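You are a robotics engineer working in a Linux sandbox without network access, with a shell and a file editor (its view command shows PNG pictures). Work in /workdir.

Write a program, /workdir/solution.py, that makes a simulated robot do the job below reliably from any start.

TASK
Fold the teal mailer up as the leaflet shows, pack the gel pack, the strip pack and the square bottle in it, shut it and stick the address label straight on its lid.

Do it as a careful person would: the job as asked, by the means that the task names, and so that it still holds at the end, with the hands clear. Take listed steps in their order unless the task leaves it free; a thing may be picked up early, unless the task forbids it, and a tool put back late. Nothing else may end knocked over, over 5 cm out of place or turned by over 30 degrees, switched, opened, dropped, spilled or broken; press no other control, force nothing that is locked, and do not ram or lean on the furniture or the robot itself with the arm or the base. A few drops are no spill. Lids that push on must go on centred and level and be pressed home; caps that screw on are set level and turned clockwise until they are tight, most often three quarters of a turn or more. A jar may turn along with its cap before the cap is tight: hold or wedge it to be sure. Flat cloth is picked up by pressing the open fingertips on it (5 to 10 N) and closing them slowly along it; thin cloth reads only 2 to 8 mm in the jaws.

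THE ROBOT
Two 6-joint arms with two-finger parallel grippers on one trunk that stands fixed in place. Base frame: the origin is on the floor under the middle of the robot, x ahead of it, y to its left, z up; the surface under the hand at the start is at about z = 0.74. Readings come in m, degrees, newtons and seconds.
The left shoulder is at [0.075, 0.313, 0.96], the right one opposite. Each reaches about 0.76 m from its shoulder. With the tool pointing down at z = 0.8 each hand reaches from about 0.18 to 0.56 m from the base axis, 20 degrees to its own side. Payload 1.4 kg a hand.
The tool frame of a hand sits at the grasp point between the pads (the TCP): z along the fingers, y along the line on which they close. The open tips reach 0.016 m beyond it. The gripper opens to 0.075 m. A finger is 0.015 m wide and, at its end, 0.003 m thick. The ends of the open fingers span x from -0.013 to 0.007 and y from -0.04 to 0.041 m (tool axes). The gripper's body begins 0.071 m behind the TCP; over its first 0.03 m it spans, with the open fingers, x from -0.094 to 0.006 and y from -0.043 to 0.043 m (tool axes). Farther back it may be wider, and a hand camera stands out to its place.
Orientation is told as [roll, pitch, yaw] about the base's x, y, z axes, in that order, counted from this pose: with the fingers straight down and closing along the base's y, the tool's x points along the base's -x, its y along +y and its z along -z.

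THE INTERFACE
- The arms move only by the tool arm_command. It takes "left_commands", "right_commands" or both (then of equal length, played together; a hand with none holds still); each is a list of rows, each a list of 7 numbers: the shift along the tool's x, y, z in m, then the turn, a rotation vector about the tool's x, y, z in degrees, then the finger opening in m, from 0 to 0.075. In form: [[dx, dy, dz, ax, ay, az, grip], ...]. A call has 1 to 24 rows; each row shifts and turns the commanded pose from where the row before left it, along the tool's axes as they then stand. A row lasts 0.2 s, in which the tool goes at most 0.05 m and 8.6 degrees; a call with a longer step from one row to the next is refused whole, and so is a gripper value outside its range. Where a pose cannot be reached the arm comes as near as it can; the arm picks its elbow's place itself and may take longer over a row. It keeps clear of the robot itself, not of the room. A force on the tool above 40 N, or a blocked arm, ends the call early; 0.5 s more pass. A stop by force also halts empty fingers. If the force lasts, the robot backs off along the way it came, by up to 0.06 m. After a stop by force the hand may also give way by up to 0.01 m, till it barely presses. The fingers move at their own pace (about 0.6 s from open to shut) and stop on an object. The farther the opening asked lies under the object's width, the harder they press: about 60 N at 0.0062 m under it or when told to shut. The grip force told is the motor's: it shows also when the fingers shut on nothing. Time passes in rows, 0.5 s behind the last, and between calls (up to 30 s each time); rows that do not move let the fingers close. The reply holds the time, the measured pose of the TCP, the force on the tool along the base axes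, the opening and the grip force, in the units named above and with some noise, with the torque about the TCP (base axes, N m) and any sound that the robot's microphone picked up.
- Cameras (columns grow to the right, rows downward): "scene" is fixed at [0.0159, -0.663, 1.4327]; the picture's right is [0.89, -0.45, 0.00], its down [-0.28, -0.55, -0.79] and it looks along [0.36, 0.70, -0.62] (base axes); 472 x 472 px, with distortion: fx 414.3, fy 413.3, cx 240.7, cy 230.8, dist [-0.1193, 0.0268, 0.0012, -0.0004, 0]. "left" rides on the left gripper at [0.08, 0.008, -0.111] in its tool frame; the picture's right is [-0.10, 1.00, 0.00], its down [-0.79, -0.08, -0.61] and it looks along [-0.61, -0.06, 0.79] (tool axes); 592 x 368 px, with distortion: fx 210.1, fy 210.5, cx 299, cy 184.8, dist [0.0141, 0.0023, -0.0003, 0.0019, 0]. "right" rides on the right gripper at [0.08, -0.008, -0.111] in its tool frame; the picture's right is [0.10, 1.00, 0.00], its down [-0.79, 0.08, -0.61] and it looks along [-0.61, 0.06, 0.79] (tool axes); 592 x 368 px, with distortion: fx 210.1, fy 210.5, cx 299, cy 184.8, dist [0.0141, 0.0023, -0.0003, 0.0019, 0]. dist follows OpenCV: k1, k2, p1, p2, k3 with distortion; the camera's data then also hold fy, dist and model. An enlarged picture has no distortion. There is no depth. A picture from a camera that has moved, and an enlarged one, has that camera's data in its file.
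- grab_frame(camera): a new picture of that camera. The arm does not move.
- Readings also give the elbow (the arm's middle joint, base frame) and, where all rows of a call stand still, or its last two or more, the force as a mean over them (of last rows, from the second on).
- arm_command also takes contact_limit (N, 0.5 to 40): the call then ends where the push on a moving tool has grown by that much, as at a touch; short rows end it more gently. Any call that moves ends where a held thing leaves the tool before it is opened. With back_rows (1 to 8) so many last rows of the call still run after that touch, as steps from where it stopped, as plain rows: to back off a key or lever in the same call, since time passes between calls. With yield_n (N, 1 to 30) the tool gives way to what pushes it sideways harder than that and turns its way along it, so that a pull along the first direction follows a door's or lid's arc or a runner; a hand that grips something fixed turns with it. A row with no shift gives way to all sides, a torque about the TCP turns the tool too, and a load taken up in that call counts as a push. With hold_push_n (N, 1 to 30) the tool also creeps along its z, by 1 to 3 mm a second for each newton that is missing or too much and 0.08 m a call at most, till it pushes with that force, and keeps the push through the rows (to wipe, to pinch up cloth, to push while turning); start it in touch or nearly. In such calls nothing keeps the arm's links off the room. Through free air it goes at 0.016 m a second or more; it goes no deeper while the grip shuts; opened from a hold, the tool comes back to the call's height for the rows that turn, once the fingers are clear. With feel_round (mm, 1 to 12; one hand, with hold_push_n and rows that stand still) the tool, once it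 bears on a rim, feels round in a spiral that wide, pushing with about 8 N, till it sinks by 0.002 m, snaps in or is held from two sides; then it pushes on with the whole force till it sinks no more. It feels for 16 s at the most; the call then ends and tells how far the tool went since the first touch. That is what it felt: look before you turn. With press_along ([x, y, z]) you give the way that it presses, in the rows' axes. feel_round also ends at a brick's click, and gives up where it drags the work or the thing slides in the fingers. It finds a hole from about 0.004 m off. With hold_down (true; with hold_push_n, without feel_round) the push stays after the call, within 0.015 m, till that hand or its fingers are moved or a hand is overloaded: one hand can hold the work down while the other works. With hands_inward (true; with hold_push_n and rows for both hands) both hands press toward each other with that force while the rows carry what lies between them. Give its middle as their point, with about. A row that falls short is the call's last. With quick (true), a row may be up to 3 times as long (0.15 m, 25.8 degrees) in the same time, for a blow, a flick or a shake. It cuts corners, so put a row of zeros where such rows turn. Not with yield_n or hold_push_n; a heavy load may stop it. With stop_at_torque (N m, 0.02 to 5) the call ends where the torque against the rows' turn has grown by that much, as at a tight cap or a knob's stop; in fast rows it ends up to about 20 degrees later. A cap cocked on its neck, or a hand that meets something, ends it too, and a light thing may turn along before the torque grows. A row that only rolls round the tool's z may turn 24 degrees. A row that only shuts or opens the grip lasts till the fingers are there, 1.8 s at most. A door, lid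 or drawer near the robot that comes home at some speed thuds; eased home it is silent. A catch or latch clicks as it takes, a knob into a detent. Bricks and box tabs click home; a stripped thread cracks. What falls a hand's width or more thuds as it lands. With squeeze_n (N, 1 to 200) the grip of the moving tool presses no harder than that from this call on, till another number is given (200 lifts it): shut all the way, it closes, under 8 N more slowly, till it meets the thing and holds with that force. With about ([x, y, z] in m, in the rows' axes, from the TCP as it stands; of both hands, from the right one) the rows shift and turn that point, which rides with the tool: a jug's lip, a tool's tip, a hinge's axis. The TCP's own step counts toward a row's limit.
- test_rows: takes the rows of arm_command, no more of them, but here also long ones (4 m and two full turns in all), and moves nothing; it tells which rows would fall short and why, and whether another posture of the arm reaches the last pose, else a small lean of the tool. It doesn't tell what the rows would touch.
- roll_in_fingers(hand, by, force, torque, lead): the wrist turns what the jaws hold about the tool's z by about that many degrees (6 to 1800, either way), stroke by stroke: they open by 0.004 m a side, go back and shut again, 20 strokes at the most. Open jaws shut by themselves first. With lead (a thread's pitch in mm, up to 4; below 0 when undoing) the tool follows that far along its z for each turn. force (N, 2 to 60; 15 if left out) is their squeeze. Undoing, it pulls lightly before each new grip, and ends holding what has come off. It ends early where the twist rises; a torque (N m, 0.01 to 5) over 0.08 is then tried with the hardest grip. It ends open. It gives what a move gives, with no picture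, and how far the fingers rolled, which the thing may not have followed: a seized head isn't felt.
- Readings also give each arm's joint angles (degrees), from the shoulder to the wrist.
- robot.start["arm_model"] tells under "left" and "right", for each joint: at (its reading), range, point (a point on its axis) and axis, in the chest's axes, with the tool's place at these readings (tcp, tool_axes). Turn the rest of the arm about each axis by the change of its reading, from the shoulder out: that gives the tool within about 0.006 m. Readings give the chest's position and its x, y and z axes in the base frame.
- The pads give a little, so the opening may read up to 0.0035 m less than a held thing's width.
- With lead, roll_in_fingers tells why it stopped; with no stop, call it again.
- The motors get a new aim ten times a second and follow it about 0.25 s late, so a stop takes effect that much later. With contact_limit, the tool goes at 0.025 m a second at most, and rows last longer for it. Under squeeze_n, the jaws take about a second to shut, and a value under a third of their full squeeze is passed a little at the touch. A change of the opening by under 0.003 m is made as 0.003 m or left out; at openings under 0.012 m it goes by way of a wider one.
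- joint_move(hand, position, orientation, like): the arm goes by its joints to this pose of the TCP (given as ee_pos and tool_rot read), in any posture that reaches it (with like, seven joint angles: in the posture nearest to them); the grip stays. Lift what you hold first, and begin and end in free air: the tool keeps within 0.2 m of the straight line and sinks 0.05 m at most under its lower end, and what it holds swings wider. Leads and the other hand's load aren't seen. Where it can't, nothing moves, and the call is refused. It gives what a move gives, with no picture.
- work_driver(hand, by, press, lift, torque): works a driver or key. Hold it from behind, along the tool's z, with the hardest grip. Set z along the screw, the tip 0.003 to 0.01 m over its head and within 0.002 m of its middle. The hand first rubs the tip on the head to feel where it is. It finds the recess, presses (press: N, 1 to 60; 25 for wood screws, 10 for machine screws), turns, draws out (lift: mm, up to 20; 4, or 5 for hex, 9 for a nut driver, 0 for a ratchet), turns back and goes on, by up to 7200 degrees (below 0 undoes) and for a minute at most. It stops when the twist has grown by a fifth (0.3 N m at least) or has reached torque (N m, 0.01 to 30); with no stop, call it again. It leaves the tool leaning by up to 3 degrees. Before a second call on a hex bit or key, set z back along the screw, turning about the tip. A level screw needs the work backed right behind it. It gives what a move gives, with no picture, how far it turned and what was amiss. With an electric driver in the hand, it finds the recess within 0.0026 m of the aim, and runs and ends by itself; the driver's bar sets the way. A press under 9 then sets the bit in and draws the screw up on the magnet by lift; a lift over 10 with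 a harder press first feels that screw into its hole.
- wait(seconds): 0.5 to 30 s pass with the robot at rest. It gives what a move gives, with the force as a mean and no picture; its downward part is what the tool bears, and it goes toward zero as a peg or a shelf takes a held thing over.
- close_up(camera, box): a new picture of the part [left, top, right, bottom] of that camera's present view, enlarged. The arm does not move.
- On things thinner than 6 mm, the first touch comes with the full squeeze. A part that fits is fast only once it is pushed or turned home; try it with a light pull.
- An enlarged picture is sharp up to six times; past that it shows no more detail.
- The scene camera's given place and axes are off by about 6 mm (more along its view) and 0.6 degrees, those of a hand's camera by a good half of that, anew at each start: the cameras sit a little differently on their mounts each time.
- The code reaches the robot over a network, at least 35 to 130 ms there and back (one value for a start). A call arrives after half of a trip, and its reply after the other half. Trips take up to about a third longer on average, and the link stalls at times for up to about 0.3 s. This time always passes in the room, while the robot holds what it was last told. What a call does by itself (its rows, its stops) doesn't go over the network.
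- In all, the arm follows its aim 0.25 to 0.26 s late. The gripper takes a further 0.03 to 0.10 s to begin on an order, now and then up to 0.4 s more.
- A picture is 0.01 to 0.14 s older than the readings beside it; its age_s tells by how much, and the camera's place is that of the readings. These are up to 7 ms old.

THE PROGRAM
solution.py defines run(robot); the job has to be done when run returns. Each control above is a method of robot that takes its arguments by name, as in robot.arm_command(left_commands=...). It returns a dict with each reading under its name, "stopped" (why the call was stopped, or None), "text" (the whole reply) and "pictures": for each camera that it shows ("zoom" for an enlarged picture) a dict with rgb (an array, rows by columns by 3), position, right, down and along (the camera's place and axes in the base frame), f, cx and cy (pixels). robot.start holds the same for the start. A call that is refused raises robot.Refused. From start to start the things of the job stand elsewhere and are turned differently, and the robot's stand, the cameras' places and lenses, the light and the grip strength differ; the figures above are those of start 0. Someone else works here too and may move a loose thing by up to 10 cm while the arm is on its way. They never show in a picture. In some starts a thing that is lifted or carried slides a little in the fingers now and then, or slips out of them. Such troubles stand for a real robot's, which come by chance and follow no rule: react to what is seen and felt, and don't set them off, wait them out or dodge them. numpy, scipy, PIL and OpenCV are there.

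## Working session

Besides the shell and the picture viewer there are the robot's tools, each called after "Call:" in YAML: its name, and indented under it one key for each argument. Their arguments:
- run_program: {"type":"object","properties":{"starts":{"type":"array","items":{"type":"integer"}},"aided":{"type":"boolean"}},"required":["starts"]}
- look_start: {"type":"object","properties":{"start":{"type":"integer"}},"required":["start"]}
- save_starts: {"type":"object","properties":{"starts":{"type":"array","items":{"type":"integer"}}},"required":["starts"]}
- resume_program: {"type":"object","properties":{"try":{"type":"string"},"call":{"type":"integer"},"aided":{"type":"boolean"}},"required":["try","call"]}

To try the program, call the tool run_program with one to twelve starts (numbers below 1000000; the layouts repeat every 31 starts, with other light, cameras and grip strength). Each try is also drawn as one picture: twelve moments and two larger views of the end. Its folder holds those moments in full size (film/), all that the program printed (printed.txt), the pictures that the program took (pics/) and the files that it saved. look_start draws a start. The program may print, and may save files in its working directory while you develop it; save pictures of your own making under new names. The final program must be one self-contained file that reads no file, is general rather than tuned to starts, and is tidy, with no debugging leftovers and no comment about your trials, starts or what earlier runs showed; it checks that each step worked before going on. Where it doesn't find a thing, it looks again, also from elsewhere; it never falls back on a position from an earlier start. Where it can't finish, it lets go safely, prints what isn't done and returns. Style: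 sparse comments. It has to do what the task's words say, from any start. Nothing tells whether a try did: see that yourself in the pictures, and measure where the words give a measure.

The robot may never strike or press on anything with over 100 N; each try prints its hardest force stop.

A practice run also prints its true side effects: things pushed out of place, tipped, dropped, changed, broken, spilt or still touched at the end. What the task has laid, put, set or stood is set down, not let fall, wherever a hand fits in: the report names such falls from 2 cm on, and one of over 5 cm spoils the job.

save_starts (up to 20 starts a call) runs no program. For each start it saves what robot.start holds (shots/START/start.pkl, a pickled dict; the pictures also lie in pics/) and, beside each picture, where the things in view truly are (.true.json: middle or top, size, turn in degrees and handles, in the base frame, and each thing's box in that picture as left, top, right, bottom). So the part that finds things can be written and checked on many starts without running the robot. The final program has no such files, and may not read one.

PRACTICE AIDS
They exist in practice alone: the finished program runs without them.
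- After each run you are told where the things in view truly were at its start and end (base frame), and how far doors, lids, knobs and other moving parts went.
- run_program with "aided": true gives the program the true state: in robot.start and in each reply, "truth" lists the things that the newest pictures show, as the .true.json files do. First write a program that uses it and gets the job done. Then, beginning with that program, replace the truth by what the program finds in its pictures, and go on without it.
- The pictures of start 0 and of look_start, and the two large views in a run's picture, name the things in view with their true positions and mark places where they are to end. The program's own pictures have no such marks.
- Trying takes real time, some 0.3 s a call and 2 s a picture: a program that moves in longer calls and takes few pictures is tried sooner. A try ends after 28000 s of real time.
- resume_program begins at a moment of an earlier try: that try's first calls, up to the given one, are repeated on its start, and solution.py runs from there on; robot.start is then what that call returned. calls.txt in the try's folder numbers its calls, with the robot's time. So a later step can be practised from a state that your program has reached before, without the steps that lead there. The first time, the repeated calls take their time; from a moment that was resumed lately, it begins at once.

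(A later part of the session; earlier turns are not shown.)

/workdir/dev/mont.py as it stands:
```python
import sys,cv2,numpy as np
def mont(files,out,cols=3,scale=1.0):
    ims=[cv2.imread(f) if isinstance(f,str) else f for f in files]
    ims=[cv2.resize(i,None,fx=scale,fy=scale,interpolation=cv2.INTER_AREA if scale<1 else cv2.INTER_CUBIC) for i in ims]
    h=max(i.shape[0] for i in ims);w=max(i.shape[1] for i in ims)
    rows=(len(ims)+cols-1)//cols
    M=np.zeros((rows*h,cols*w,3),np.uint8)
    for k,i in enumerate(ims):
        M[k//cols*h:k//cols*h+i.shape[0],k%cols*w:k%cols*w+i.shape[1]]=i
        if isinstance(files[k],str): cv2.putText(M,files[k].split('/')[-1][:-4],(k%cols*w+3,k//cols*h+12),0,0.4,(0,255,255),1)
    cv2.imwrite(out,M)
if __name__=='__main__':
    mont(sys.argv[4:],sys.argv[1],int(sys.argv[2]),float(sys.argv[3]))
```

```bash
cd /workdir; ls runs/091_start3/ | tr '\n' ' '; rm -f pics/m.png; python3 dev/mont.py pics/m.png 3 1.0 runs/091_start3/s*touch*.jpg runs/091_start3/s*laid*.jpg runs/091_start3/s*_open*.jpg runs/091_start4/s*touch*.jpg runs/091_start4/s*laid*.jpg runs/091_start4/s*_open*.jpg; for d in runs/08[6-9]* runs/090*; do echo $d; grep -E "plan labelling|\] done" $d/log.txt | cut -c1-150; done
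```

```text
calls.txt film film.png log.txt pics printed.txt s129_over.jpg s158_held.jpg s166_over.jpg s187_ear.jpg s190_ear.jpg s205_ear.jpg s208_ear.jpg s214_pushed.jpg s216_left.jpg s234_under.jpg s245_rolled.jpg s252_shut.jpg s256_open.jpg s260_shut.jpg s264_open.jpg s268_shut.jpg s272_open.jpg s276_shut.jpg s278_open.jpg s281_pressed.jpg s286_taken.jpg s304_ear.jpg s307_ear.jpg s319_ear.jpg s322_ear.jpg s328_pushed.jpg s330_left.jpg s341_under.jpg s353_rolled.jpg s358_shut.jpg s361_open.jpg s364_pressed.jpg s395_packed.jpg s415_packed.jpg s436_packed.jpg s445_taken.jpg s464_wing16.jpg s468_wing30.jpg s471_wing50.jpg s473_squeezed.jpg s482_wing16.jpg s487_wing30.jpg s491_wing50.jpg s493_squeezed.jpg s497_wing.jpg s499_ajar.jpg s507_flap16.jpg s515_flap25.jpg s518_flap35.jpg s520_flap40.jpg s523_corner.jpg s526_wing.jpg s528_lid28.jpg s530_lid36.jpg s532_lid44.jpg s534_lid52.jpg s536_lid58.jpg s538_lid64.jpg s540_lid69.jpg s542_down69.jpg s544_down72.jpg s546_down81.jpg s548_down90.jpg s550_down90.jpg s553_free.jpg s554_free.jpg s557_shut.jpg s558_shut.jpg s559_shut.jpg s570_reached.jpg s590_touch.jpg s593_laid.jpg s597_open.jpg s599_out.jpg s609_wiped.jpg s614_wiped.jpg s623_end.jpg shots_030_survey.pkl shots_390_over.pkl shots_410_over.pkl shots_431_over.pkl shots_562_watch.pkl shots_564_watch.pkl shots_566_feeder.pkl shots_576_watch.pkl shots_578_watch.pkl shots_581_watch.pkl shots_583_watch.pkl shots_586_watch.pkl shots_588_watch.pkl shots_619_watch.pkl shots_621_watch.pkl solution.py state_back.pkl state_cal.pkl state_clear.pkl state_ears-1.pkl state_ears1.pkl state_front.pkl state_hover.pkl state_packed.pkl state_right.pkl state_shut.pkl state_square.pkl state_tray.pkl state_tucked.pkl state_wings.pkl runs/086_start9
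runs/087_start9
runs/088_start5
runs/089_start0
runs/089_start12
runs/089_start29
runs/090_start0
[613] plan labelling [ 1. 40. 32. 32.] [ 6. 37. 20. 50. 50. 50.] 0.0 
runs/090_start12
[652] plan labelling [-1. 43. 32. 28.] [ 8. 61. 20. 50. 50. 50.] 0.0 
[671] plan labelling [-1. 43. 32. 28.] [ 8. 61. 20. 50. 50. 50.] 0.0 
runs/090_start16
runs/090_start18
runs/090_start20
[533] plan labelling [-1. 37. 32. 28.] [ 6. 57. 20. 50. 50. 50.] 0.0 
[587] done [4.5 2.2 1. ] 2.48 TRUE label [0.382, -0.037, 0.799] -83.0 t3 [0.797, 0.801] lid [0.378, -0.012, 0.797] None 91.4 box [0.377, -0.012, 0.741
runs/090_start23
runs/090_start29
[611] plan labelling [-1. 44. 32. 29.] [ 6. 63. 20. 50. 50. 50.] 0.0 
runs/090_start3
runs/090_start30
runs/090_start4
runs/090_start6
[524] plan labelling [-1. 25. 30. 33.] [ 6. 51. 20. 50. 50. 50.] 0.0 
runs/090_start7
```

View /workdir/pics/m.png

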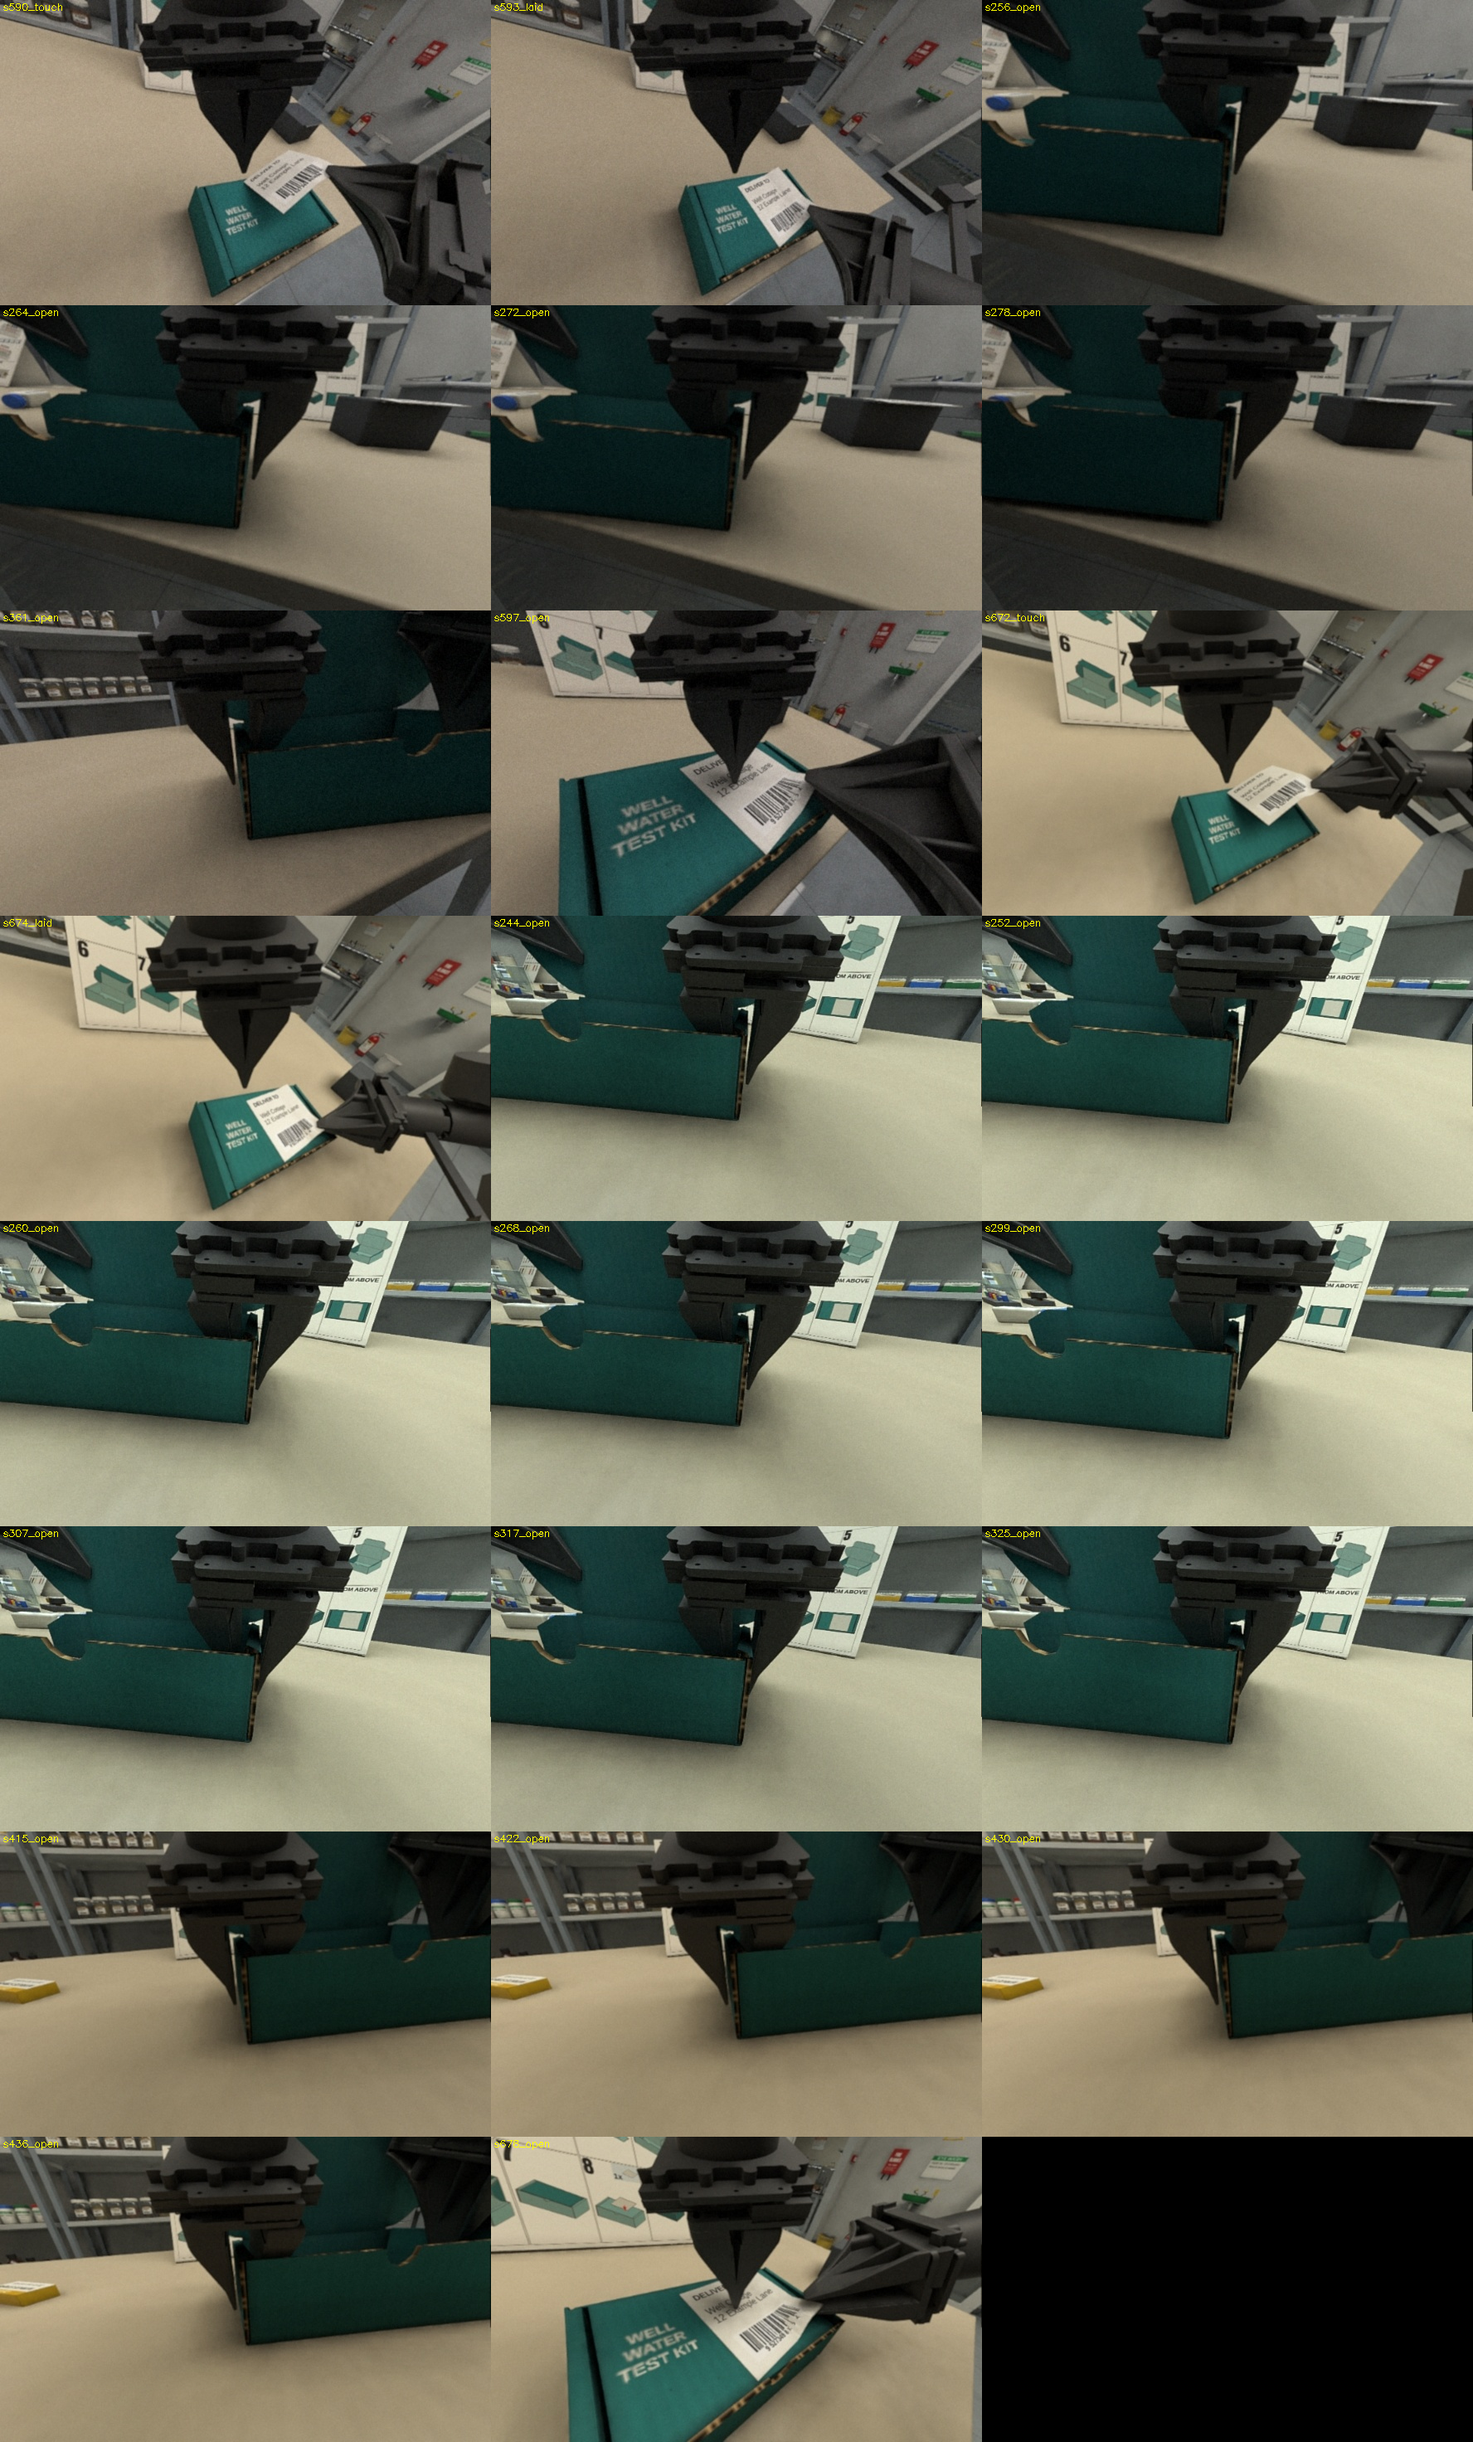

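```bash
cd /workdir; cat src/f_fold.py | sed -n 1,330p
```

```text
# ---------------------------------------------------------------- folding

def family(name):
    """A panel and all that hangs on it."""
    return [name] + [n for child in CREASES if PANELS[child][0] == name for n in family(child)]


def side_parts(s):
    return family(('outer', s)) + [('front ear', s), ('back ear', s)]


class Pinch:
    """Where the fingertips hold a panel: this far along its crease and from it, slanting toward the crease's end."""

    def __init__(self, name, flip, along, radius, slant):
        _, at, out, _ = PANELS[name]
        side = abs(np.cross(out, Z))
        z = -out * cos(slant) - side * sin(slant)
        self.name, self.flip, self.along, self.radius, self.slant = name, flip, along, radius, slant
        double = name[0] == 'outer'
        self.local = pose(at + side * along + out * radius + double * 3.3 * Z, np.c_[np.cross(flip * Z, z), flip * Z, z])
        self.touch = side_parts(name[1]) if double else family(name)

    def aim(self, place, folds, grip=0, press=0, back=0):
        T = backed(place @ frames(folds)[self.name] @ self.local, back)
        return Aim(T, grip, -Z * press, {**folds, 'place': place}, () if grip else self.touch)

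    def seen(self, sight, T):
        """The pinch that a hand at T really has."""
        parent, at, out, _ = PANELS[self.name]
        side = abs(np.cross(out, Z))
        T = inv(sight.place @ frames(sight.folds)[parent]) @ T
        p = T[:3, 3] - at
        return Pinch(self.name, self.flip, p @ side, np.hypot(p @ out, p[2]), -np.degrees(np.arcsin(T[:3, 2] @ side)))


def tipped(place, angle):
    """The mailer tipped up about its front crease."""
    return place @ about(vec(0, -54, 0), X * angle)


class Folder(Mover):
    EAR_STANCES = {-1: (28, 0, 160, 0, 150), 1: (38, 0, 180, 0, 145)}
    # The inner fingertip's x and z, the hand's roll and opening, and the folds of the outer wall and the rest.
    ROLL = np.array([(234, 12, 38, 0, 0, 0), (205, 10, 42, 0, 8, 4), (196, 30, 42, 0, 16, 12), (164, 50, 36, 0, 35, 25),
                     (130, 70, 32, 42, 58, 25), (98, 81, 29, 68, 88, 20), (73, 78, 26, 66, 90, 60),
                     (52, 68, 20, 62, 90, 85), (54, 48, 12, 55, 90, 110), (62, 30, 4, 44, 90, 135),
                     (70, 19, 0, 35, 90, 150), (87, 38, 0, 16, 90, 178)], float)
    ROLL_AGAIN = np.vstack([ROLL[:4], [(130, 84, 38, 75, 50, 115), (95, 84, 38, 75, 60, 115), (66, 82, 38, 62, 80, 115),
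                                       (57, 76, 34, 53, 90, 115), (57, 50, 16, 46, 90, 120)], ROLL[9:]])
    grip, misfit = None, np.eye(4)

    def arm_at(self, s):
        return self.right if s > 0 else self.left

    def covering(self, shots):
        """The place, roughly, at which the mailer best covers the teal in the pictures."""
        place, folds = self.sight.place, self.sight.folds
        offset = climb(lambda d: sum(shot.overlap(place @ flat(*d * (6, 6, 3), 0), folds) for shot in shots), 3, (4, 2, 1))
        return place @ flat(*offset * (6, 6, 3), 0)

    def look(self, *arms, moved=0):
        """Fits the mailer to new pictures; searches for it where it doesn't lie as expected."""
        sight, best = self.sight, (-1,)
        if moved:
            sight.expect_place(sight.place, moved)
        before = sight.x.copy(), sight.P.copy()
        for _ in range(3):
            shots = [sight.zoom('scene', np.vstack(list(self.card({}).values())), 8 + moved / 2)]
            shots += [sight.shoot(arm.name) for arm in arms]
            share = sight.fit(shots, [r for r in (30, 24, 18) if r < 2 * moved] + [14, 10, 6, 4, 3])
            best = max(best, (share, sight.x.copy(), sight.P.copy()), key=lambda fit: fit[0])
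            place = self.covering(shots)
            change = inv(sight.place) @ place
            log('look', share, change[:2, 3], err(self))
            if np.linalg.norm([*change[:2, 3], 2 * bearing(change[:, 0])]) < (17.9 if share > 0.4 else 5):
                break
            sight.keep(*before)
            sight.expect_place(place, 12)
            moved = max(moved, 12)
        sight.keep(*best[1:])
        return best[0]

    def let_go(self, arm, width=36, back=45):
        self.go(arm, Aim(arm.goal, arm.grip), Aim(arm.goal, width), rest=2)
        self.go(arm, in_reach(arm, backed(arm.goal, back)))

    def follow(self, arm, aim_at, stops, effort, most):
        """Goes through the stops against a crease, each time with as much more effort as the last step lacked.

        The aims' pushes are those for each newton of effort along the way.
        """
        for stop in stops:
            aim = aim_at(stop)
            ahead = unit((aim.T - aim_at(stop - 1).T)[:3, 3])
            aim.push *= effort
            self.go(arm, aim, speed=90)
            lag = (arm.goal - arm.at)[:3, 3] @ ahead
            effort = float(np.clip(effort + 0.9 * arm.stiffness(ahead) * lag, 0.5, most))
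            if stop == stops[-1]: log('follow', stop, lag, effort, state(self, arm))
        return effort

    def steer(self, arm, aim_at, stops, effort, most, sure=True):
        """Goes through the stops against a crease, with as much push as it takes to get to each.

        The aims' pushes give the way in which the effort is expected.
        """
        aside = np.zeros(3)
        for stop in stops:
            for attempt in range(7):
                aim = aim_at(stop)
                ahead = unit(aim.push)
                aim.push = ahead * effort + aside
                self.go(arm, aim, speed=70)
                lag = (aim_at(stop).T - arm.at)[:3, 3]
                more, behind = 0.8 * arm.push_for(lag), lag @ ahead
                effort = float(np.clip(effort + more @ ahead + 0.3 * attempt * (behind > 3), 0, most))
                aside += more - ahead * (more @ ahead)
                aside *= min(1, most / 2 / (np.linalg.norm(aside) + 1e-9))
                if behind < 3.5 and np.linalg.norm(lag - behind * ahead) < 4:
                    break
            log('steer', stop, attempt, self.sight.place[:3, :3].T @ lag, effort, self.sight.place[:3, :3].T @ aside)
            if behind > 7 and sure:
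                raise Failure('a crease does not give')
            aside /= 2
        return effort

    def pry_pose(self, flip, x, pitch, roll, shift=0, rise=0):
        """Open fingers, one tip at the front wall's edge and one on the floor; a roll below 0 lifts the second."""
        R = turn(X * -roll) @ turn(Y * pitch) @ turn(Z * 90 * (1 - flip)) @ DOWN
        across = turn(X * -roll) @ Y * 37.5
        edge = vec(x, shift - 111.3, rise)
        return self.sight.place @ pose(edge + (across if roll < -2.3 else vec(0, 75, 3) - across), R)

    def pry_front(self, clear=245):
        """Catches the front wall's edge with one fingertip and levers it up about the other, which holds the floor down."""
        def prying(side, flip, half, x, pitch, roll):
            return [{self.arm_at(side): Aim(self.pry_pose(flip, half * x, pitch, *where), 75, -Z * press, touch=family('front'))}
                    for where, press in (((-8, -10, 35), 0), ((0,), 20), ((roll,), 20))]

        side, flip, half, x, pitch, most = self.plan(prying, (45, 0, 28), (22, 22, 8), SIGNS[3])
        arm = self.arm_at(side)

        def at(*where):
            return self.pry_pose(flip, half * x, pitch, *where)

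        def pressing(roll, grip, drive=6, press=25, share=1.0):
            T = about(apply(level, Y * flip * 37.5), self.way(-X) * (roll + 2.3)) @ level
            return Aim(T, grip, self.way((0, drive, -press)), twist=np.cross(T[:3, 1] * flip * 39, -Z * press * share))

        self.travel(arm, Aim(at(-8, -10, 35), 75), rest=1)
        self.look(arm, moved=6)
        self.go(arm, at(-8, -10, 10), Aim(at(-8, -10), 75, -Z * 2), Aim(at(-8, 7), 75, self.way((0, 1, -2))), speed=30, rest=1)
        cramped = clear - apply(self.sight.place, Y * -111)[0]
        if cramped > 15:
            self.go(arm, Aim(at(-8, cramped + 10), 75, self.way((0, 1, -2))), at(-8, cramped, 40), speed=40)
            self.sight.expect_place(self.sight.place @ pose(Y * (cramped + 8)), 1)
            return self.look(arm, moved=16)
        shift = (arm.at - at(-8))[:3, 3] @ self.way(Y)
        self.go(arm, Aim(at(-2.3, shift), 75, self.way((0, 1.5, -16))), speed=30, rest=2)
        level, reached = arm.at, 0
        self.go(arm, pressing(-2.3, 75, share=0.9), rest=1)
        self.go(arm, pressing(-2.3, 0, share=0.9), rest=3, squeeze_n=11)
        for roll, press in ((3, 25), (8, 24), (14, 22), (20, 22), (most, 22)):
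            if self.go(arm, pressing(roll, 0, press=press), spin=20, again=0)['stopped'] or arm.width < 50:
                break
            reached = roll
        log('pry', reached, arm.width)
        self.go(arm, Aim(pressing(reached, 0).T, 75, -Z * 12), rest=3, squeeze_n=200)
        self.go(arm, pressing(reached, 0).T, at(0, -5, 45))
        front = self.sight.folds['front']
        self.sight.expect('front', max(front, 0.5 * (front + 1.2 * reached - 8)), 5)
        self.sight.expect_place(self.sight.place @ pose(Y * max(0, shift)), 1)
        self.look(arm, moved=8)

    def front_aims(self, flip, along, slant):
        """Steep open fingers come down before the raised front wall, move on till its edge touches them, and shut."""
        place, front = self.sight.place, self.sight.folds['front']
        steep = max(front, min(front + 35, 65))
        depth = min(27, (57.3 * sin(front) - 5 * cos(steep) - 6 * abs(sin(slant))) / sin(steep))
        pinch = Pinch('front', flip, along, 57.3 - depth, slant)
        shut = shifted(pinch.aim(place, {'front': steep}).T,
                       57.3 * self.way((0, cos(steep) - cos(front), sin(front) - sin(steep))))
        wide = shifted(shut, 17 * self.way((0, sin(steep), cos(steep))))
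        before = shifted(wide, self.way(-Y) * 12)
        return pinch, steep, [Aim(T, grip, touch=family('front')) for T, grip in (
            (backed(before, 45), 38), (before, 38), (shifted(wide, self.way(Y) * 3), 38), (shut, 0))]

    def take_front(self, arm, *stance):
        pinch, steep, aims = self.front_aims(*stance)
        self.travel(arm, aims[0])
        self.go(arm, *aims[1:], speed=50, rest=3)
        self.go(arm, pinch.aim(self.sight.place, {'front': steep}, press=6), speed=50, rest=2)
        log('front taken', steep, pinch.radius, arm.width)
        if not 1 < arm.width < 4.5:
            self.let_go(arm)
            return None
        return pinch, steep

    def carrying(self, pinch, there, angles, press, count):
        """Aims that slide the mailer to a place while the front wall's fold goes from one angle to another."""
        return [pinch.aim(blend(self.sight.place, there, t), {'front': np.interp(t, (0, 1), angles)}, press=press)
                for t in np.linspace(0, 1, count)]

    def cranking(self, flip, along, slant, *there):
        pinch = Pinch('front', flip, along, 33, slant)
        aims = [pinch.aim(flat(*there), {'front': front}, press=press) for front, press in ((60, 0), (100, 8), (156, 16))]
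        aims[-1].T = shifted(aims[-1].T, Z * 12)
        return [{self.left: aim} for aim in aims]

    def bring_front(self, goal):
        """Takes the front wall with either hand, bends it up and slides the mailer toward this place."""
        def bringing(side, flip, half, along, slant, *there):
            pinch, steep, aims = self.front_aims(flip, half * along, slant)
            aims = aims[:3:2] + self.carrying(pinch, flat(*there), (steep, 90), 7, 4) + [pinch.aim(flat(*there), {'front': 62})]
            return [{self.arm_at(side): aim} for aim in aims]

        side, flip, half, along, slant, *there = self.plan(bringing, (42, 0, *goal), (20, 25, 60, 120, 70), SIGNS[3], 4)
        arm, there = self.arm_at(side), flat(*there)
        taken = self.take_front(arm, flip, half * along, slant)
        if taken:
            pinch, steep = taken
            self.go(arm, *self.carrying(pinch, there, (steep, 90), 7, 9), speed=100, rest=1)
            self.go(arm, *[pinch.aim(there, {'front': a}, press=4) for a in (75, 62)])
            self.let_go(arm)
            self.sight.expect_place(there, 6)
            self.sight.expect('front', 50, 8)
        self.park(arm)
        self.look(self.left, self.right, moved=14)

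    def crank_front(self):
        """Folds the front wall so far over that it springs back to upright."""
        arm = self.left

        def cranking(flip, along, slant, *there):
            return [{arm: aim} for aim in self.front_aims(flip, along, slant)[2][:3:2]] + self.cranking(flip, along, slant, *there)

        start = self.sight.place
        flip, along, slant, *there = self.plan(cranking, (-38, -8, *start[:2, 3], bearing(start[:, 0])), (18, 15, 50, 60, 25),
                                               SIGNS[1], 4)
        taken, there = self.take_front(arm, flip, along, slant), flat(*there)
        if taken:
            pinch, steep = taken
            self.go(arm, *self.carrying(pinch, there, (steep, 70), 3, 4), rest=1)
            self.sight.expect_place(there, 6)
            self.go(arm, *[pinch.aim(there, {'front': a}, press=8 + max(0, a - 110) / 5) for a in np.linspace(80, 156, 9)], rest=1)
            snap(self, 'over', arm=arm)
            self.robot.wait(seconds=30)
            self.go(arm, *[pinch.aim(there, {'front': a}, press=(a - 80) / 6) for a in range(145, 84, -10)])
            self.let_go(arm)
            self.sight.expect('front', 85, 8)
            for s in (1, -1):
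                self.sight.expect(('front ear', s), -28, 8)
        self.park(arm)
        self.look(self.left, self.right, moved=8)

    def fold_front(self):
        goal = self.plan(self.cranking, (-38, -8, max(self.edge + 80, 400), -40, -45), (18, 15, 80, 100, 35), SIGNS[1])[3:]
        for attempt in itertools.count():
            place, front = self.sight.place, self.sight.folds['front']
            if front > 75:
                return
            if attempt > 14:
                raise Failure('the front wall does not stay up')
            try:
                if front < max(12, 20 - attempt):
                    self.pry_front()
                elif front < 38 or np.linalg.norm(place[:2, 3] - goal[:2]) > 50 or abs(wrap(bearing(place[:, 0]) - goal[2])) > 20:
                    self.bring_front(goal)
                else:
                    self.crank_front()
            except NoRoom:
                self.pry_front(min(300, apply(place, Y * -111)[0] + 20))

    def lift_to_lid(self):
        """One hand lifts the mailer by its front wall, so that the other can take the lid; then it is set down tipped."""
        left, right, start, front = self.left, self.right, self.sight.place, self.sight.folds['front']

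        def stages(flip, along, slant, lid_slant, *there):
            wall, lid, place = Pinch('front', flip, along, 30, slant), Pinch('lid', -1, -76, 28, lid_slant), flat(*there)
            raised = tipped(shifted(place, Z * 35), 22)
            return wall, lid, [
                {right: wall.aim(start, {'front': front}, 40)},
                {right: wall.aim(raised, {'front': 52}), left: lid.aim(raised, {'front': 52}, 60)},
                {right: Aim(self.rest_pose(right), 0), left: lid.aim(place, {'back': 132, 'lid': -6}, press=10)},
                {left: lid.aim(raised, {'front': 52}, 60, back=85)}]

        def lifting(*values):
            return stages(*values)[2]

        values = self.plan(lifting, (45, 10, -62, *start[:2, 3], bearing(start[:, 0])), (30, 25, 12, 50, 60, 25), SIGNS[1])
        (wall, lid, scenes), place = stages(*values), flat(*values[-3:])
        raised = shifted(place, Z * 35)
        self.travel(right, wall.aim(start, {'front': front}, 40, back=50), scenes[0][right])
        self.go(right, wall.aim(start, {'front': front}), rest=3)
        self.go(right, wall.aim(shifted(start, Z * 15), {'front': 55}), wall.aim(raised, {'front': 45}),
                wall.aim(raised, {'front': 30}), rest=4, speed=100)
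        self.sight.expect_place(place, 5)
        shots = [self.sight.zoom('scene', np.vstack(list(self.card(scenes[1][left].folds).values())), 30),
                 self.sight.shoot('left')]
        tilt = max(range(0, 46, 2), key=lambda t: sum(shot.overlap(tipped(raised, t), {'front': 30 + t}) for shot in shots))
        taking = lid.aim(tipped(raised, tilt), {}, 60)
        self.things['shown'] = np.vstack(list(self.card(taking.folds).values()))
        self.travel(left, Aim(backed(taking.T, 85), 60))
        del self.things['shown']
        for short in (0, 6, 12):
            self.go(left, Aim(backed(taking.T, short), 60), Aim(backed(taking.T, short), 0), rest=3, speed=100)
            log('lid taken', tilt, short, left.width, right.width)
            if left.width < 4.5:
                break
        if 1 < left.width < 4.5:
            self.grip = Pinch('lid', -1, lid.along - short, 32, lid.slant)
            self.body.move({right: [wall.aim(tipped(place, 16), {'front': front})],
                            left: [backed(lid.aim(tipped(place, 16), {}).T, short)]}, speed=80, rest=1)
        else:
            self.let_go(left, 60, 85)
            self.go(right, wall.aim(place, {'front': front}), speed=80, rest=1)
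        self.let_go(right)

    def crank_back(self, back):
        """The right hand pins the floor while the left, which holds the lid, raises the back wall and folds it over."""
        left, right, place = self.left, self.right, self.sight.place

        def pinning(side, x, y, yaw, lean, toward):
            pin = Aim(place @ hand((x, y, 3), side + yaw, lean, toward), 0, -Z * 15)
            return [{right: pin, left: self.grip.aim(place, {'back': angle, 'lid': 0})} for angle in (45, 97)]

        def folding(angle, steep=False):
            aim = self.grip.aim(place, {'back': angle, 'lid': np.clip((70 - angle) / 4, -8, 0)})
            slope = min(180, angle + 70) if steep else angle
```

```bash
cd /workdir; cat src/f_fold.py | sed -n 331,600p
```

```text
            aim.push = self.way((0, -sin(slope), cos(slope))) / cos(slope - angle)
            return aim

        pin = self.plan_scenes(pinning, (40, 10, 0, 28, 90), (30, 15, 30, 8, 40), ((0,), (180,)))[0][right]
        self.travel(right, Aim(backed(pin.T, 60), 0))
        lying = self.grip.aim(place @ pose(Y * (8 if back < 45 else 0)), {'back': back, 'lid': 0})
        self.body.move({right: [Aim(shifted(pin.T, Z * 20), 0), Aim(pin.T, 0, -Z * 4), pin], left: [left.goal, lying]}, speed=80)
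        effort = self.follow(left, folding, (max(back, 58),), 2, 9)
        self.sight.expect('back', max(back, 58) - 10, 8)
        self.sight.expect('lid', 10, 7)
        self.look(right, moved=12)
        place, self.grip = self.sight.place, self.grip.seen(self.sight, left.at)
        log('pinch', self.grip.along, self.grip.radius, self.grip.slant)
        effort = self.follow(left, folding, (76, 88, 95), effort, 9)
        self.follow(left, lambda angle: folding(angle, True), (95,), effort, 6)
        snap(self, 'held', ('scene',), arm=left)
        self.sight.expect('back', 92, 5)
        self.go(right, Aim(right.goal, 0), backed(right.goal, 70))
        self.park(right)
        most = max(angle for angle in range(110, 142, 2) if angle == 110 or left.room(folding(angle).T) > 2)
        self.follow(left, lambda angle: folding(angle, True), [*np.linspace(107, most, 4), most], effort, 7)
        snap(self, 'over', ('scene',), arm=left)
        self.robot.wait(seconds=20)
        self.go(left, *[self.grip.aim(place, {'back': angle}, press=8) for angle in range(most - 10, 94, -10)],
                self.grip.aim(place, {'back': 90}, press=8), rest=1)
        self.sight.expect('back', 85, 7)
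        self.sight.expect('lid', 4, 7)
        self.look(right, moved=12)
        self.grip = self.grip.seen(self.sight, left.at)
        log('pinch', self.grip.along, self.grip.radius, self.grip.slant)

    def fold_back(self):
        for _ in range(3):
            self.lift_to_lid()
            if self.grip:
                break
            self.park(self.left)
            self.park(self.right)
            self.look(self.left, self.right, moved=14)
        else:
            raise Failure('the lid cannot be taken')
        for back in (40, 80, 80):
            self.crank_back(back)
            if self.sight.folds['back'] > 80 and self.sight.folds['lid'] < 11:
                return
        if self.sight.folds['back'] < 70:
            raise Failure('the back wall does not stay up')

    def holding(self, place, press=12, lift=0, back=90):
        """The hand that holds the lid or a finished side wall presses the mailer on the table."""
        folds = {'back': back, 'lid': 0} if self.grip.name == 'lid' else {self.grip.name: 90}
        aim = self.grip.aim(shifted(place @ self.misfit, Z * lift), folds)
        aim.push, aim.holds_on = -press * place[:3, :3] @ (0, cos(back), sin(back)), True
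        return aim

    def ear_aim(self, place, s, t, angle, lean, yaw, toward, last_yaw, last_toward):
        wall, share = 'back' if t > 0 else 'front', np.clip(angle / 160, 0, 1)
        spoke, ahead = (vec(cos(a), -t * sin(a), 0) for a in (angle, angle + 90))
        leaning = about(vec(0, t * 54, HALF), X * t * (self.sight.folds[wall] - 90))
        p = vec(95, t * 54, 22) + (36 + max(0, -angle) / 4) * spoke - 7 * ahead
        p[1] = apply(leaning, p)[1]
        T = place @ sided(s, hand(p, yaw + share * (last_yaw - yaw), lean, toward + share * (last_toward - toward)))
        name = wall + ' ear', s
        return Aim(T, 0, place[:3, :3] @ (ahead * (s, 1, 1)), {name: max(-28, angle)}, (name, wall) if angle > -40 else ())

    def ear_scenes(self, place, s, t, *stance):
        aims = [self.ear_aim(place, s, t, angle, *stance) for angle in (-52, 30, 100, 155)]
        return [{self.arm_at(s): aim} for aim in [Aim(backed(aims[0].T, 45), 0, folds=aims[0].folds)] + aims]

    def fold_ear(self, s, t):
        arm, place = self.arm_at(s), self.sight.place

        def sweeping(*stance):
            return self.ear_scenes(place, s, t, *stance)

        stance = self.plan(sweeping, self.EAR_STANCES[t], (14, 40, 40, 40, 40))
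        scenes = sweeping(*stance)
        self.travel(arm, scenes[0][arm], Aim(scenes[1][arm].T, 0))
        effort = 1
        self.follow(arm, lambda angle: self.ear_aim(place, s, t, angle, *stance), (-10, 25, 60, 95, 125, 150, 150), effort, 5)
        snap(self, 'ear', (arm.name,), arm=arm)
        self.robot.wait(seconds=5)
        back = [self.ear_aim(place, s, t, angle, *stance).T for angle in (125, 95, 65)]
        self.go(arm, *back, backed(back[-1], 50))
        self.sight.expect(('back ear' if t > 0 else 'front ear', s), 85, 10)
        snap(self, 'ear', (arm.name,), arm=arm)

    def right_front(self, s):
        """Pushes the front wall upright, so that its ear lies low enough for the side wall to close over it."""
        arm, place = self.arm_at(s), self.sight.place

        def pushing(x, yaw, lean, toward):
            return [{arm: Aim(place @ sided(s, hand((x, y, z), yaw, lean, toward)), 0, self.way((0, push, 0)), touch=touch)}
                    for y, z, push, touch in ((-80, 85, 0, ()), (-80, 38, 0, ()), (-57, 38, 2, ('front', ('front ear', s))))]

        above, before, pushed = (scene[arm] for scene in self.plan_scenes(pushing, (70, 0, 15, 130), (20, 40, 15, 50)))
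        self.travel(arm, above, before)
        self.go(arm, pushed, speed=60, rest=3)
        snap(self, 'pushed', (arm.name,), arm=arm)
        self.go(arm, before, above)
        snap(self, 'left', (arm.name,), arm=arm)

    def side_aim(self, place, s, stage, y, pitch, table=ROLL):
        x, z, roll, grip, outer, rest = (np.interp(stage, 10 * np.arange(len(table)), column) for column in table.T)
        R = turn(Y * roll) @ turn(X * pitch * min(1, stage / 40)) @ turn(Z * 90) @ DOWN
        T = place @ sided(s, pose(vec(x, y, z) + turn(Y * roll) @ X * grip / 2, R))
        push = vec(-s, 0, 0) if stage < 65 else vec(-s / 2, 0, -1) if stage < 75 else -Z
        return Aim(T, grip, place[:3, :3] @ push, {('outer', s): outer, ('top', s): rest / 2, ('inner', s): rest / 2},
                   side_parts(s))

    def side_scenes(self, place, s, *stance):
        return [{self.arm_at(s): self.side_aim(place, s, stage, *stance)} for stage in (0, 40, 70, 110)]

    def roll_side(self, s):
        arm, holder, place, table = self.arm_at(s), self.arm_at(-s), self.sight.place, self.ROLL

        def rolling(*stance):
            return self.side_scenes(place, s, *stance)

        def aim_at(stage):
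            return self.side_aim(self.sight.place, s, stage, *stance, table)

        stance = self.plan(rolling, (0, 30), (12, 15))
        self.travel(arm, Aim(shifted(aim_at(0).T, Z * 30), 0), aim_at(0).T)
        self.go(holder, self.holding(place, 0, 55 if self.grip.name == 'lid' else 35), rest=1)
        self.go(arm, aim_at(10).T, speed=80)
        self.go(holder, self.holding(place, 0), self.holding(place))
        for name, angle in (('outer', 6), ('top', 4), ('inner', 4)):
            self.sight.expect((name, s), angle, 3)
        self.steady(holder)
        snap(self, 'under', (arm.name,), arm=arm)
        effort = self.follow(arm, aim_at, (20, 30, 40), 1.5, 8)
        for _ in range(3):
            effort = self.steer(arm, aim_at, (50, 60, 70), effort, 10, sure=False)
            if arm.lag < 9:
                self.follow(arm, aim_at, (80, 90, 100), min(effort, 4), 4)
            snap(self, 'rolled', (arm.name,), arm=arm)
            if arm.lag < 12 and self.latch_side(arm, s, aim_at(100).T, aim_at(110).T, stance[1]):
                return
            table, effort = self.ROLL_AGAIN, 2
            self.go(arm, Aim(arm.at, 50), Aim(shifted(arm.at, Z * (TABLE + 95 - arm.at[2, 3])), 50), squeeze_n=200)
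            self.go(arm, Aim(shifted(aim_at(40).T, Z * 45), 75), Aim(aim_at(40).T, 75))
        raise Failure('a side wall does not click home')

    def latch_side(self, arm, s, low, high, pitch):
        """Narrows the double wall, rising so that its tabs ride over the floor, and strokes them down into their slots."""
        clicks = self.body.clicks
        self.go(arm, Aim(low, 35))
        for squeeze in (24, 16, 35, 20):
            self.go(arm, Aim(high, 14), speed=14, rest=1)
            self.go(arm, Aim(high, 17.5), Aim(shifted(high, -Z * 18), 17.5, -Z * 2), speed=30)
            self.go(arm, Aim(arm.goal, 0, -Z * 3), Aim(shifted(high, -Z * 24), 0, -Z * 6), speed=6, rest=2, squeeze_n=squeeze)
            snap(self, 'shut', (arm.name,), arm=arm)
            for push in (8, 14):
                if arm.at[2, 3] > TABLE + 11 and self.body.clicks < clicks + 2:
                    self.go(arm, Aim(arm.at, 0, -Z * push), rest=2, squeeze_n=3.5)
            self.go(arm, Aim(arm.at, 14), rest=2, squeeze_n=200)
            snap(self, 'open', (arm.name,), arm=arm)
            if self.body.clicks > clicks:
                break
        self.go(arm, Aim(arm.at, 36), rest=1)
        x = abs(apply(inv(self.sight.place), arm.at[:3, 3])[0]) - 2
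        top = self.sight.place @ sided(s, pose((x, 0, 62), turn(X * pitch) @ turn(Z * 90) @ DOWN))
        self.go(arm, Aim(shifted(top, Z * 20), 36))
        if self.body.clicks < clicks + 2:
            self.go(arm, Aim(shifted(top, Z * 20), 0), rest=2)
            self.go(arm, shifted(top, Z * 5), top, speed=25)
            for push in (3, 7, 11, 15):
                if self.body.clicks < clicks + 2 and arm.at[2, 3] > TABLE + 50:
                    self.go(arm, Aim(top, 0, -Z * push), rest=2)
                    log('press', push, self.body.clicks - clicks, state(self, arm))
            self.go(arm, top, shifted(top, Z * 20))
        snap(self, 'pressed', (arm.name,), arm=arm)
        return self.body.clicks > clicks

    def take_side(self, s):
        arm, place = self.arm_at(s), self.sight.place

        def taking(along, slant):
            pinch = Pinch(('outer', s), 1, along, 32, slant)
            return [{arm: pinch.aim(place, {('outer', s): 90}, 36, back=back)} for back in (45, 0)]

        along, slant = self.plan(taking, (-5, -25), (15, 20))
        self.travel(arm, *[scene[arm] for scene in taking(along, slant)])
        self.grip, self.misfit = Pinch(('outer', s), 1, along, 32, slant), np.eye(4)
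        self.go(arm, self.holding(place, 0), self.holding(place, 0), rest=2)
        self.go(arm, self.holding(place))
        snap(self, 'taken', (arm.name,), arm=arm)

    def carry(self, holder, place, back=90, rounds=1):
        start = self.sight.place
        change = inv(start) @ place
        if np.linalg.norm(change[:2, 3]) > 8 or abs(bearing(change[:, 0])) > 3:
            self.go(holder, *[self.holding(blend(start, place, t), 0, 6) for t in np.linspace(0, 1, 6)], rest=1)
            self.go(holder, self.holding(place, 2), self.holding(place))
            self.sight.expect_place(place, 8)
        self.steady(holder, back, rounds)

    def steady(self, holder, back=90, rounds=5):
        """Looks how the held mailer stands, and takes the kink out of back wall and lid."""
        by_lid = self.grip.name == 'lid'
        for left in range(rounds, 0, -1):
            held = self.sight.place @ self.misfit
            self.go(holder, self.holding(self.sight.place, back=back), rest=1)
            self.sight.expect('back', back - 5 * by_lid, 7 if by_lid else 2)
            self.sight.expect('lid', 4, 7)
            self.look(self.other(holder), moved=7)
            self.misfit = inv(self.sight.place) @ held
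            kink = 58 * (cos(self.sight.folds['back']) - cos(back)) * by_lid
            if abs(kink) < 3 or left == 1:
                break
            self.misfit = self.misfit @ pose(-Y * np.clip(kink, -10, 10))

    def fold_side(self, s):
        arm, holder = self.arm_at(s), self.arm_at(-s)
        leaning = 80 if self.grip.name == 'lid' else 90

        def tucking(*there):
            return [{**scene, holder: self.holding(flat(*there), back=leaning)} for t in (-1, 1)
                    for scene in self.ear_scenes(flat(*there), s, t, *self.EAR_STANCES[t])[1::3]]

        def rolling(pitch, *there):
            return [{**scene, holder: self.holding(flat(*there))} for scene in self.side_scenes(flat(*there), s, 0, pitch)[::3]]

        there = self.plan(tucking, (max(self.edge + 85, 360), -10 * s, -90 + 15 * s), (50, 140, 25))
        self.carry(holder, flat(*there), leaning, 3)
        self.fold_ear(s, -1)
        self.steady(holder, leaning, 3)
        self.fold_ear(s, 1)
        self.steady(holder, rounds=2)
        self.right_front(s)
        save(self, f'ears{s}')
        there = self.plan(rolling, (30, *there), (15, 60, 160, 25))[1:]
        if np.linalg.norm(there[:2] - self.sight.place[:2, 3]) > 25:
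            self.park(arm)
        self.carry(holder, flat(*there))
        self.roll_side(s)
        for name in side_parts(s):
            self.sight.expect(name, {'top': 82, 'inner': 98}.get(name[0], 90), 1)
        self.sight.expect('front', 88, 2)

    def fold_sides(self):
        self.fold_side(1)
        self.take_side(1)
        self.let_go(self.left, 40, 85)
        self.park(self.left)
        save(self, 'right')
        self.fold_side(-1)
        self.sight.expect('front', 90, 1)
        self.park(self.left)

    def set_tray(self, place):
        """The right hand, which holds a side wall, sets the mailer in a place and leaves it."""
        self.carry(self.right, place)
        self.let_go(self.right, 30, 50)
        self.park(self.right)
        self.look(self.left, self.right, moved=6)
```

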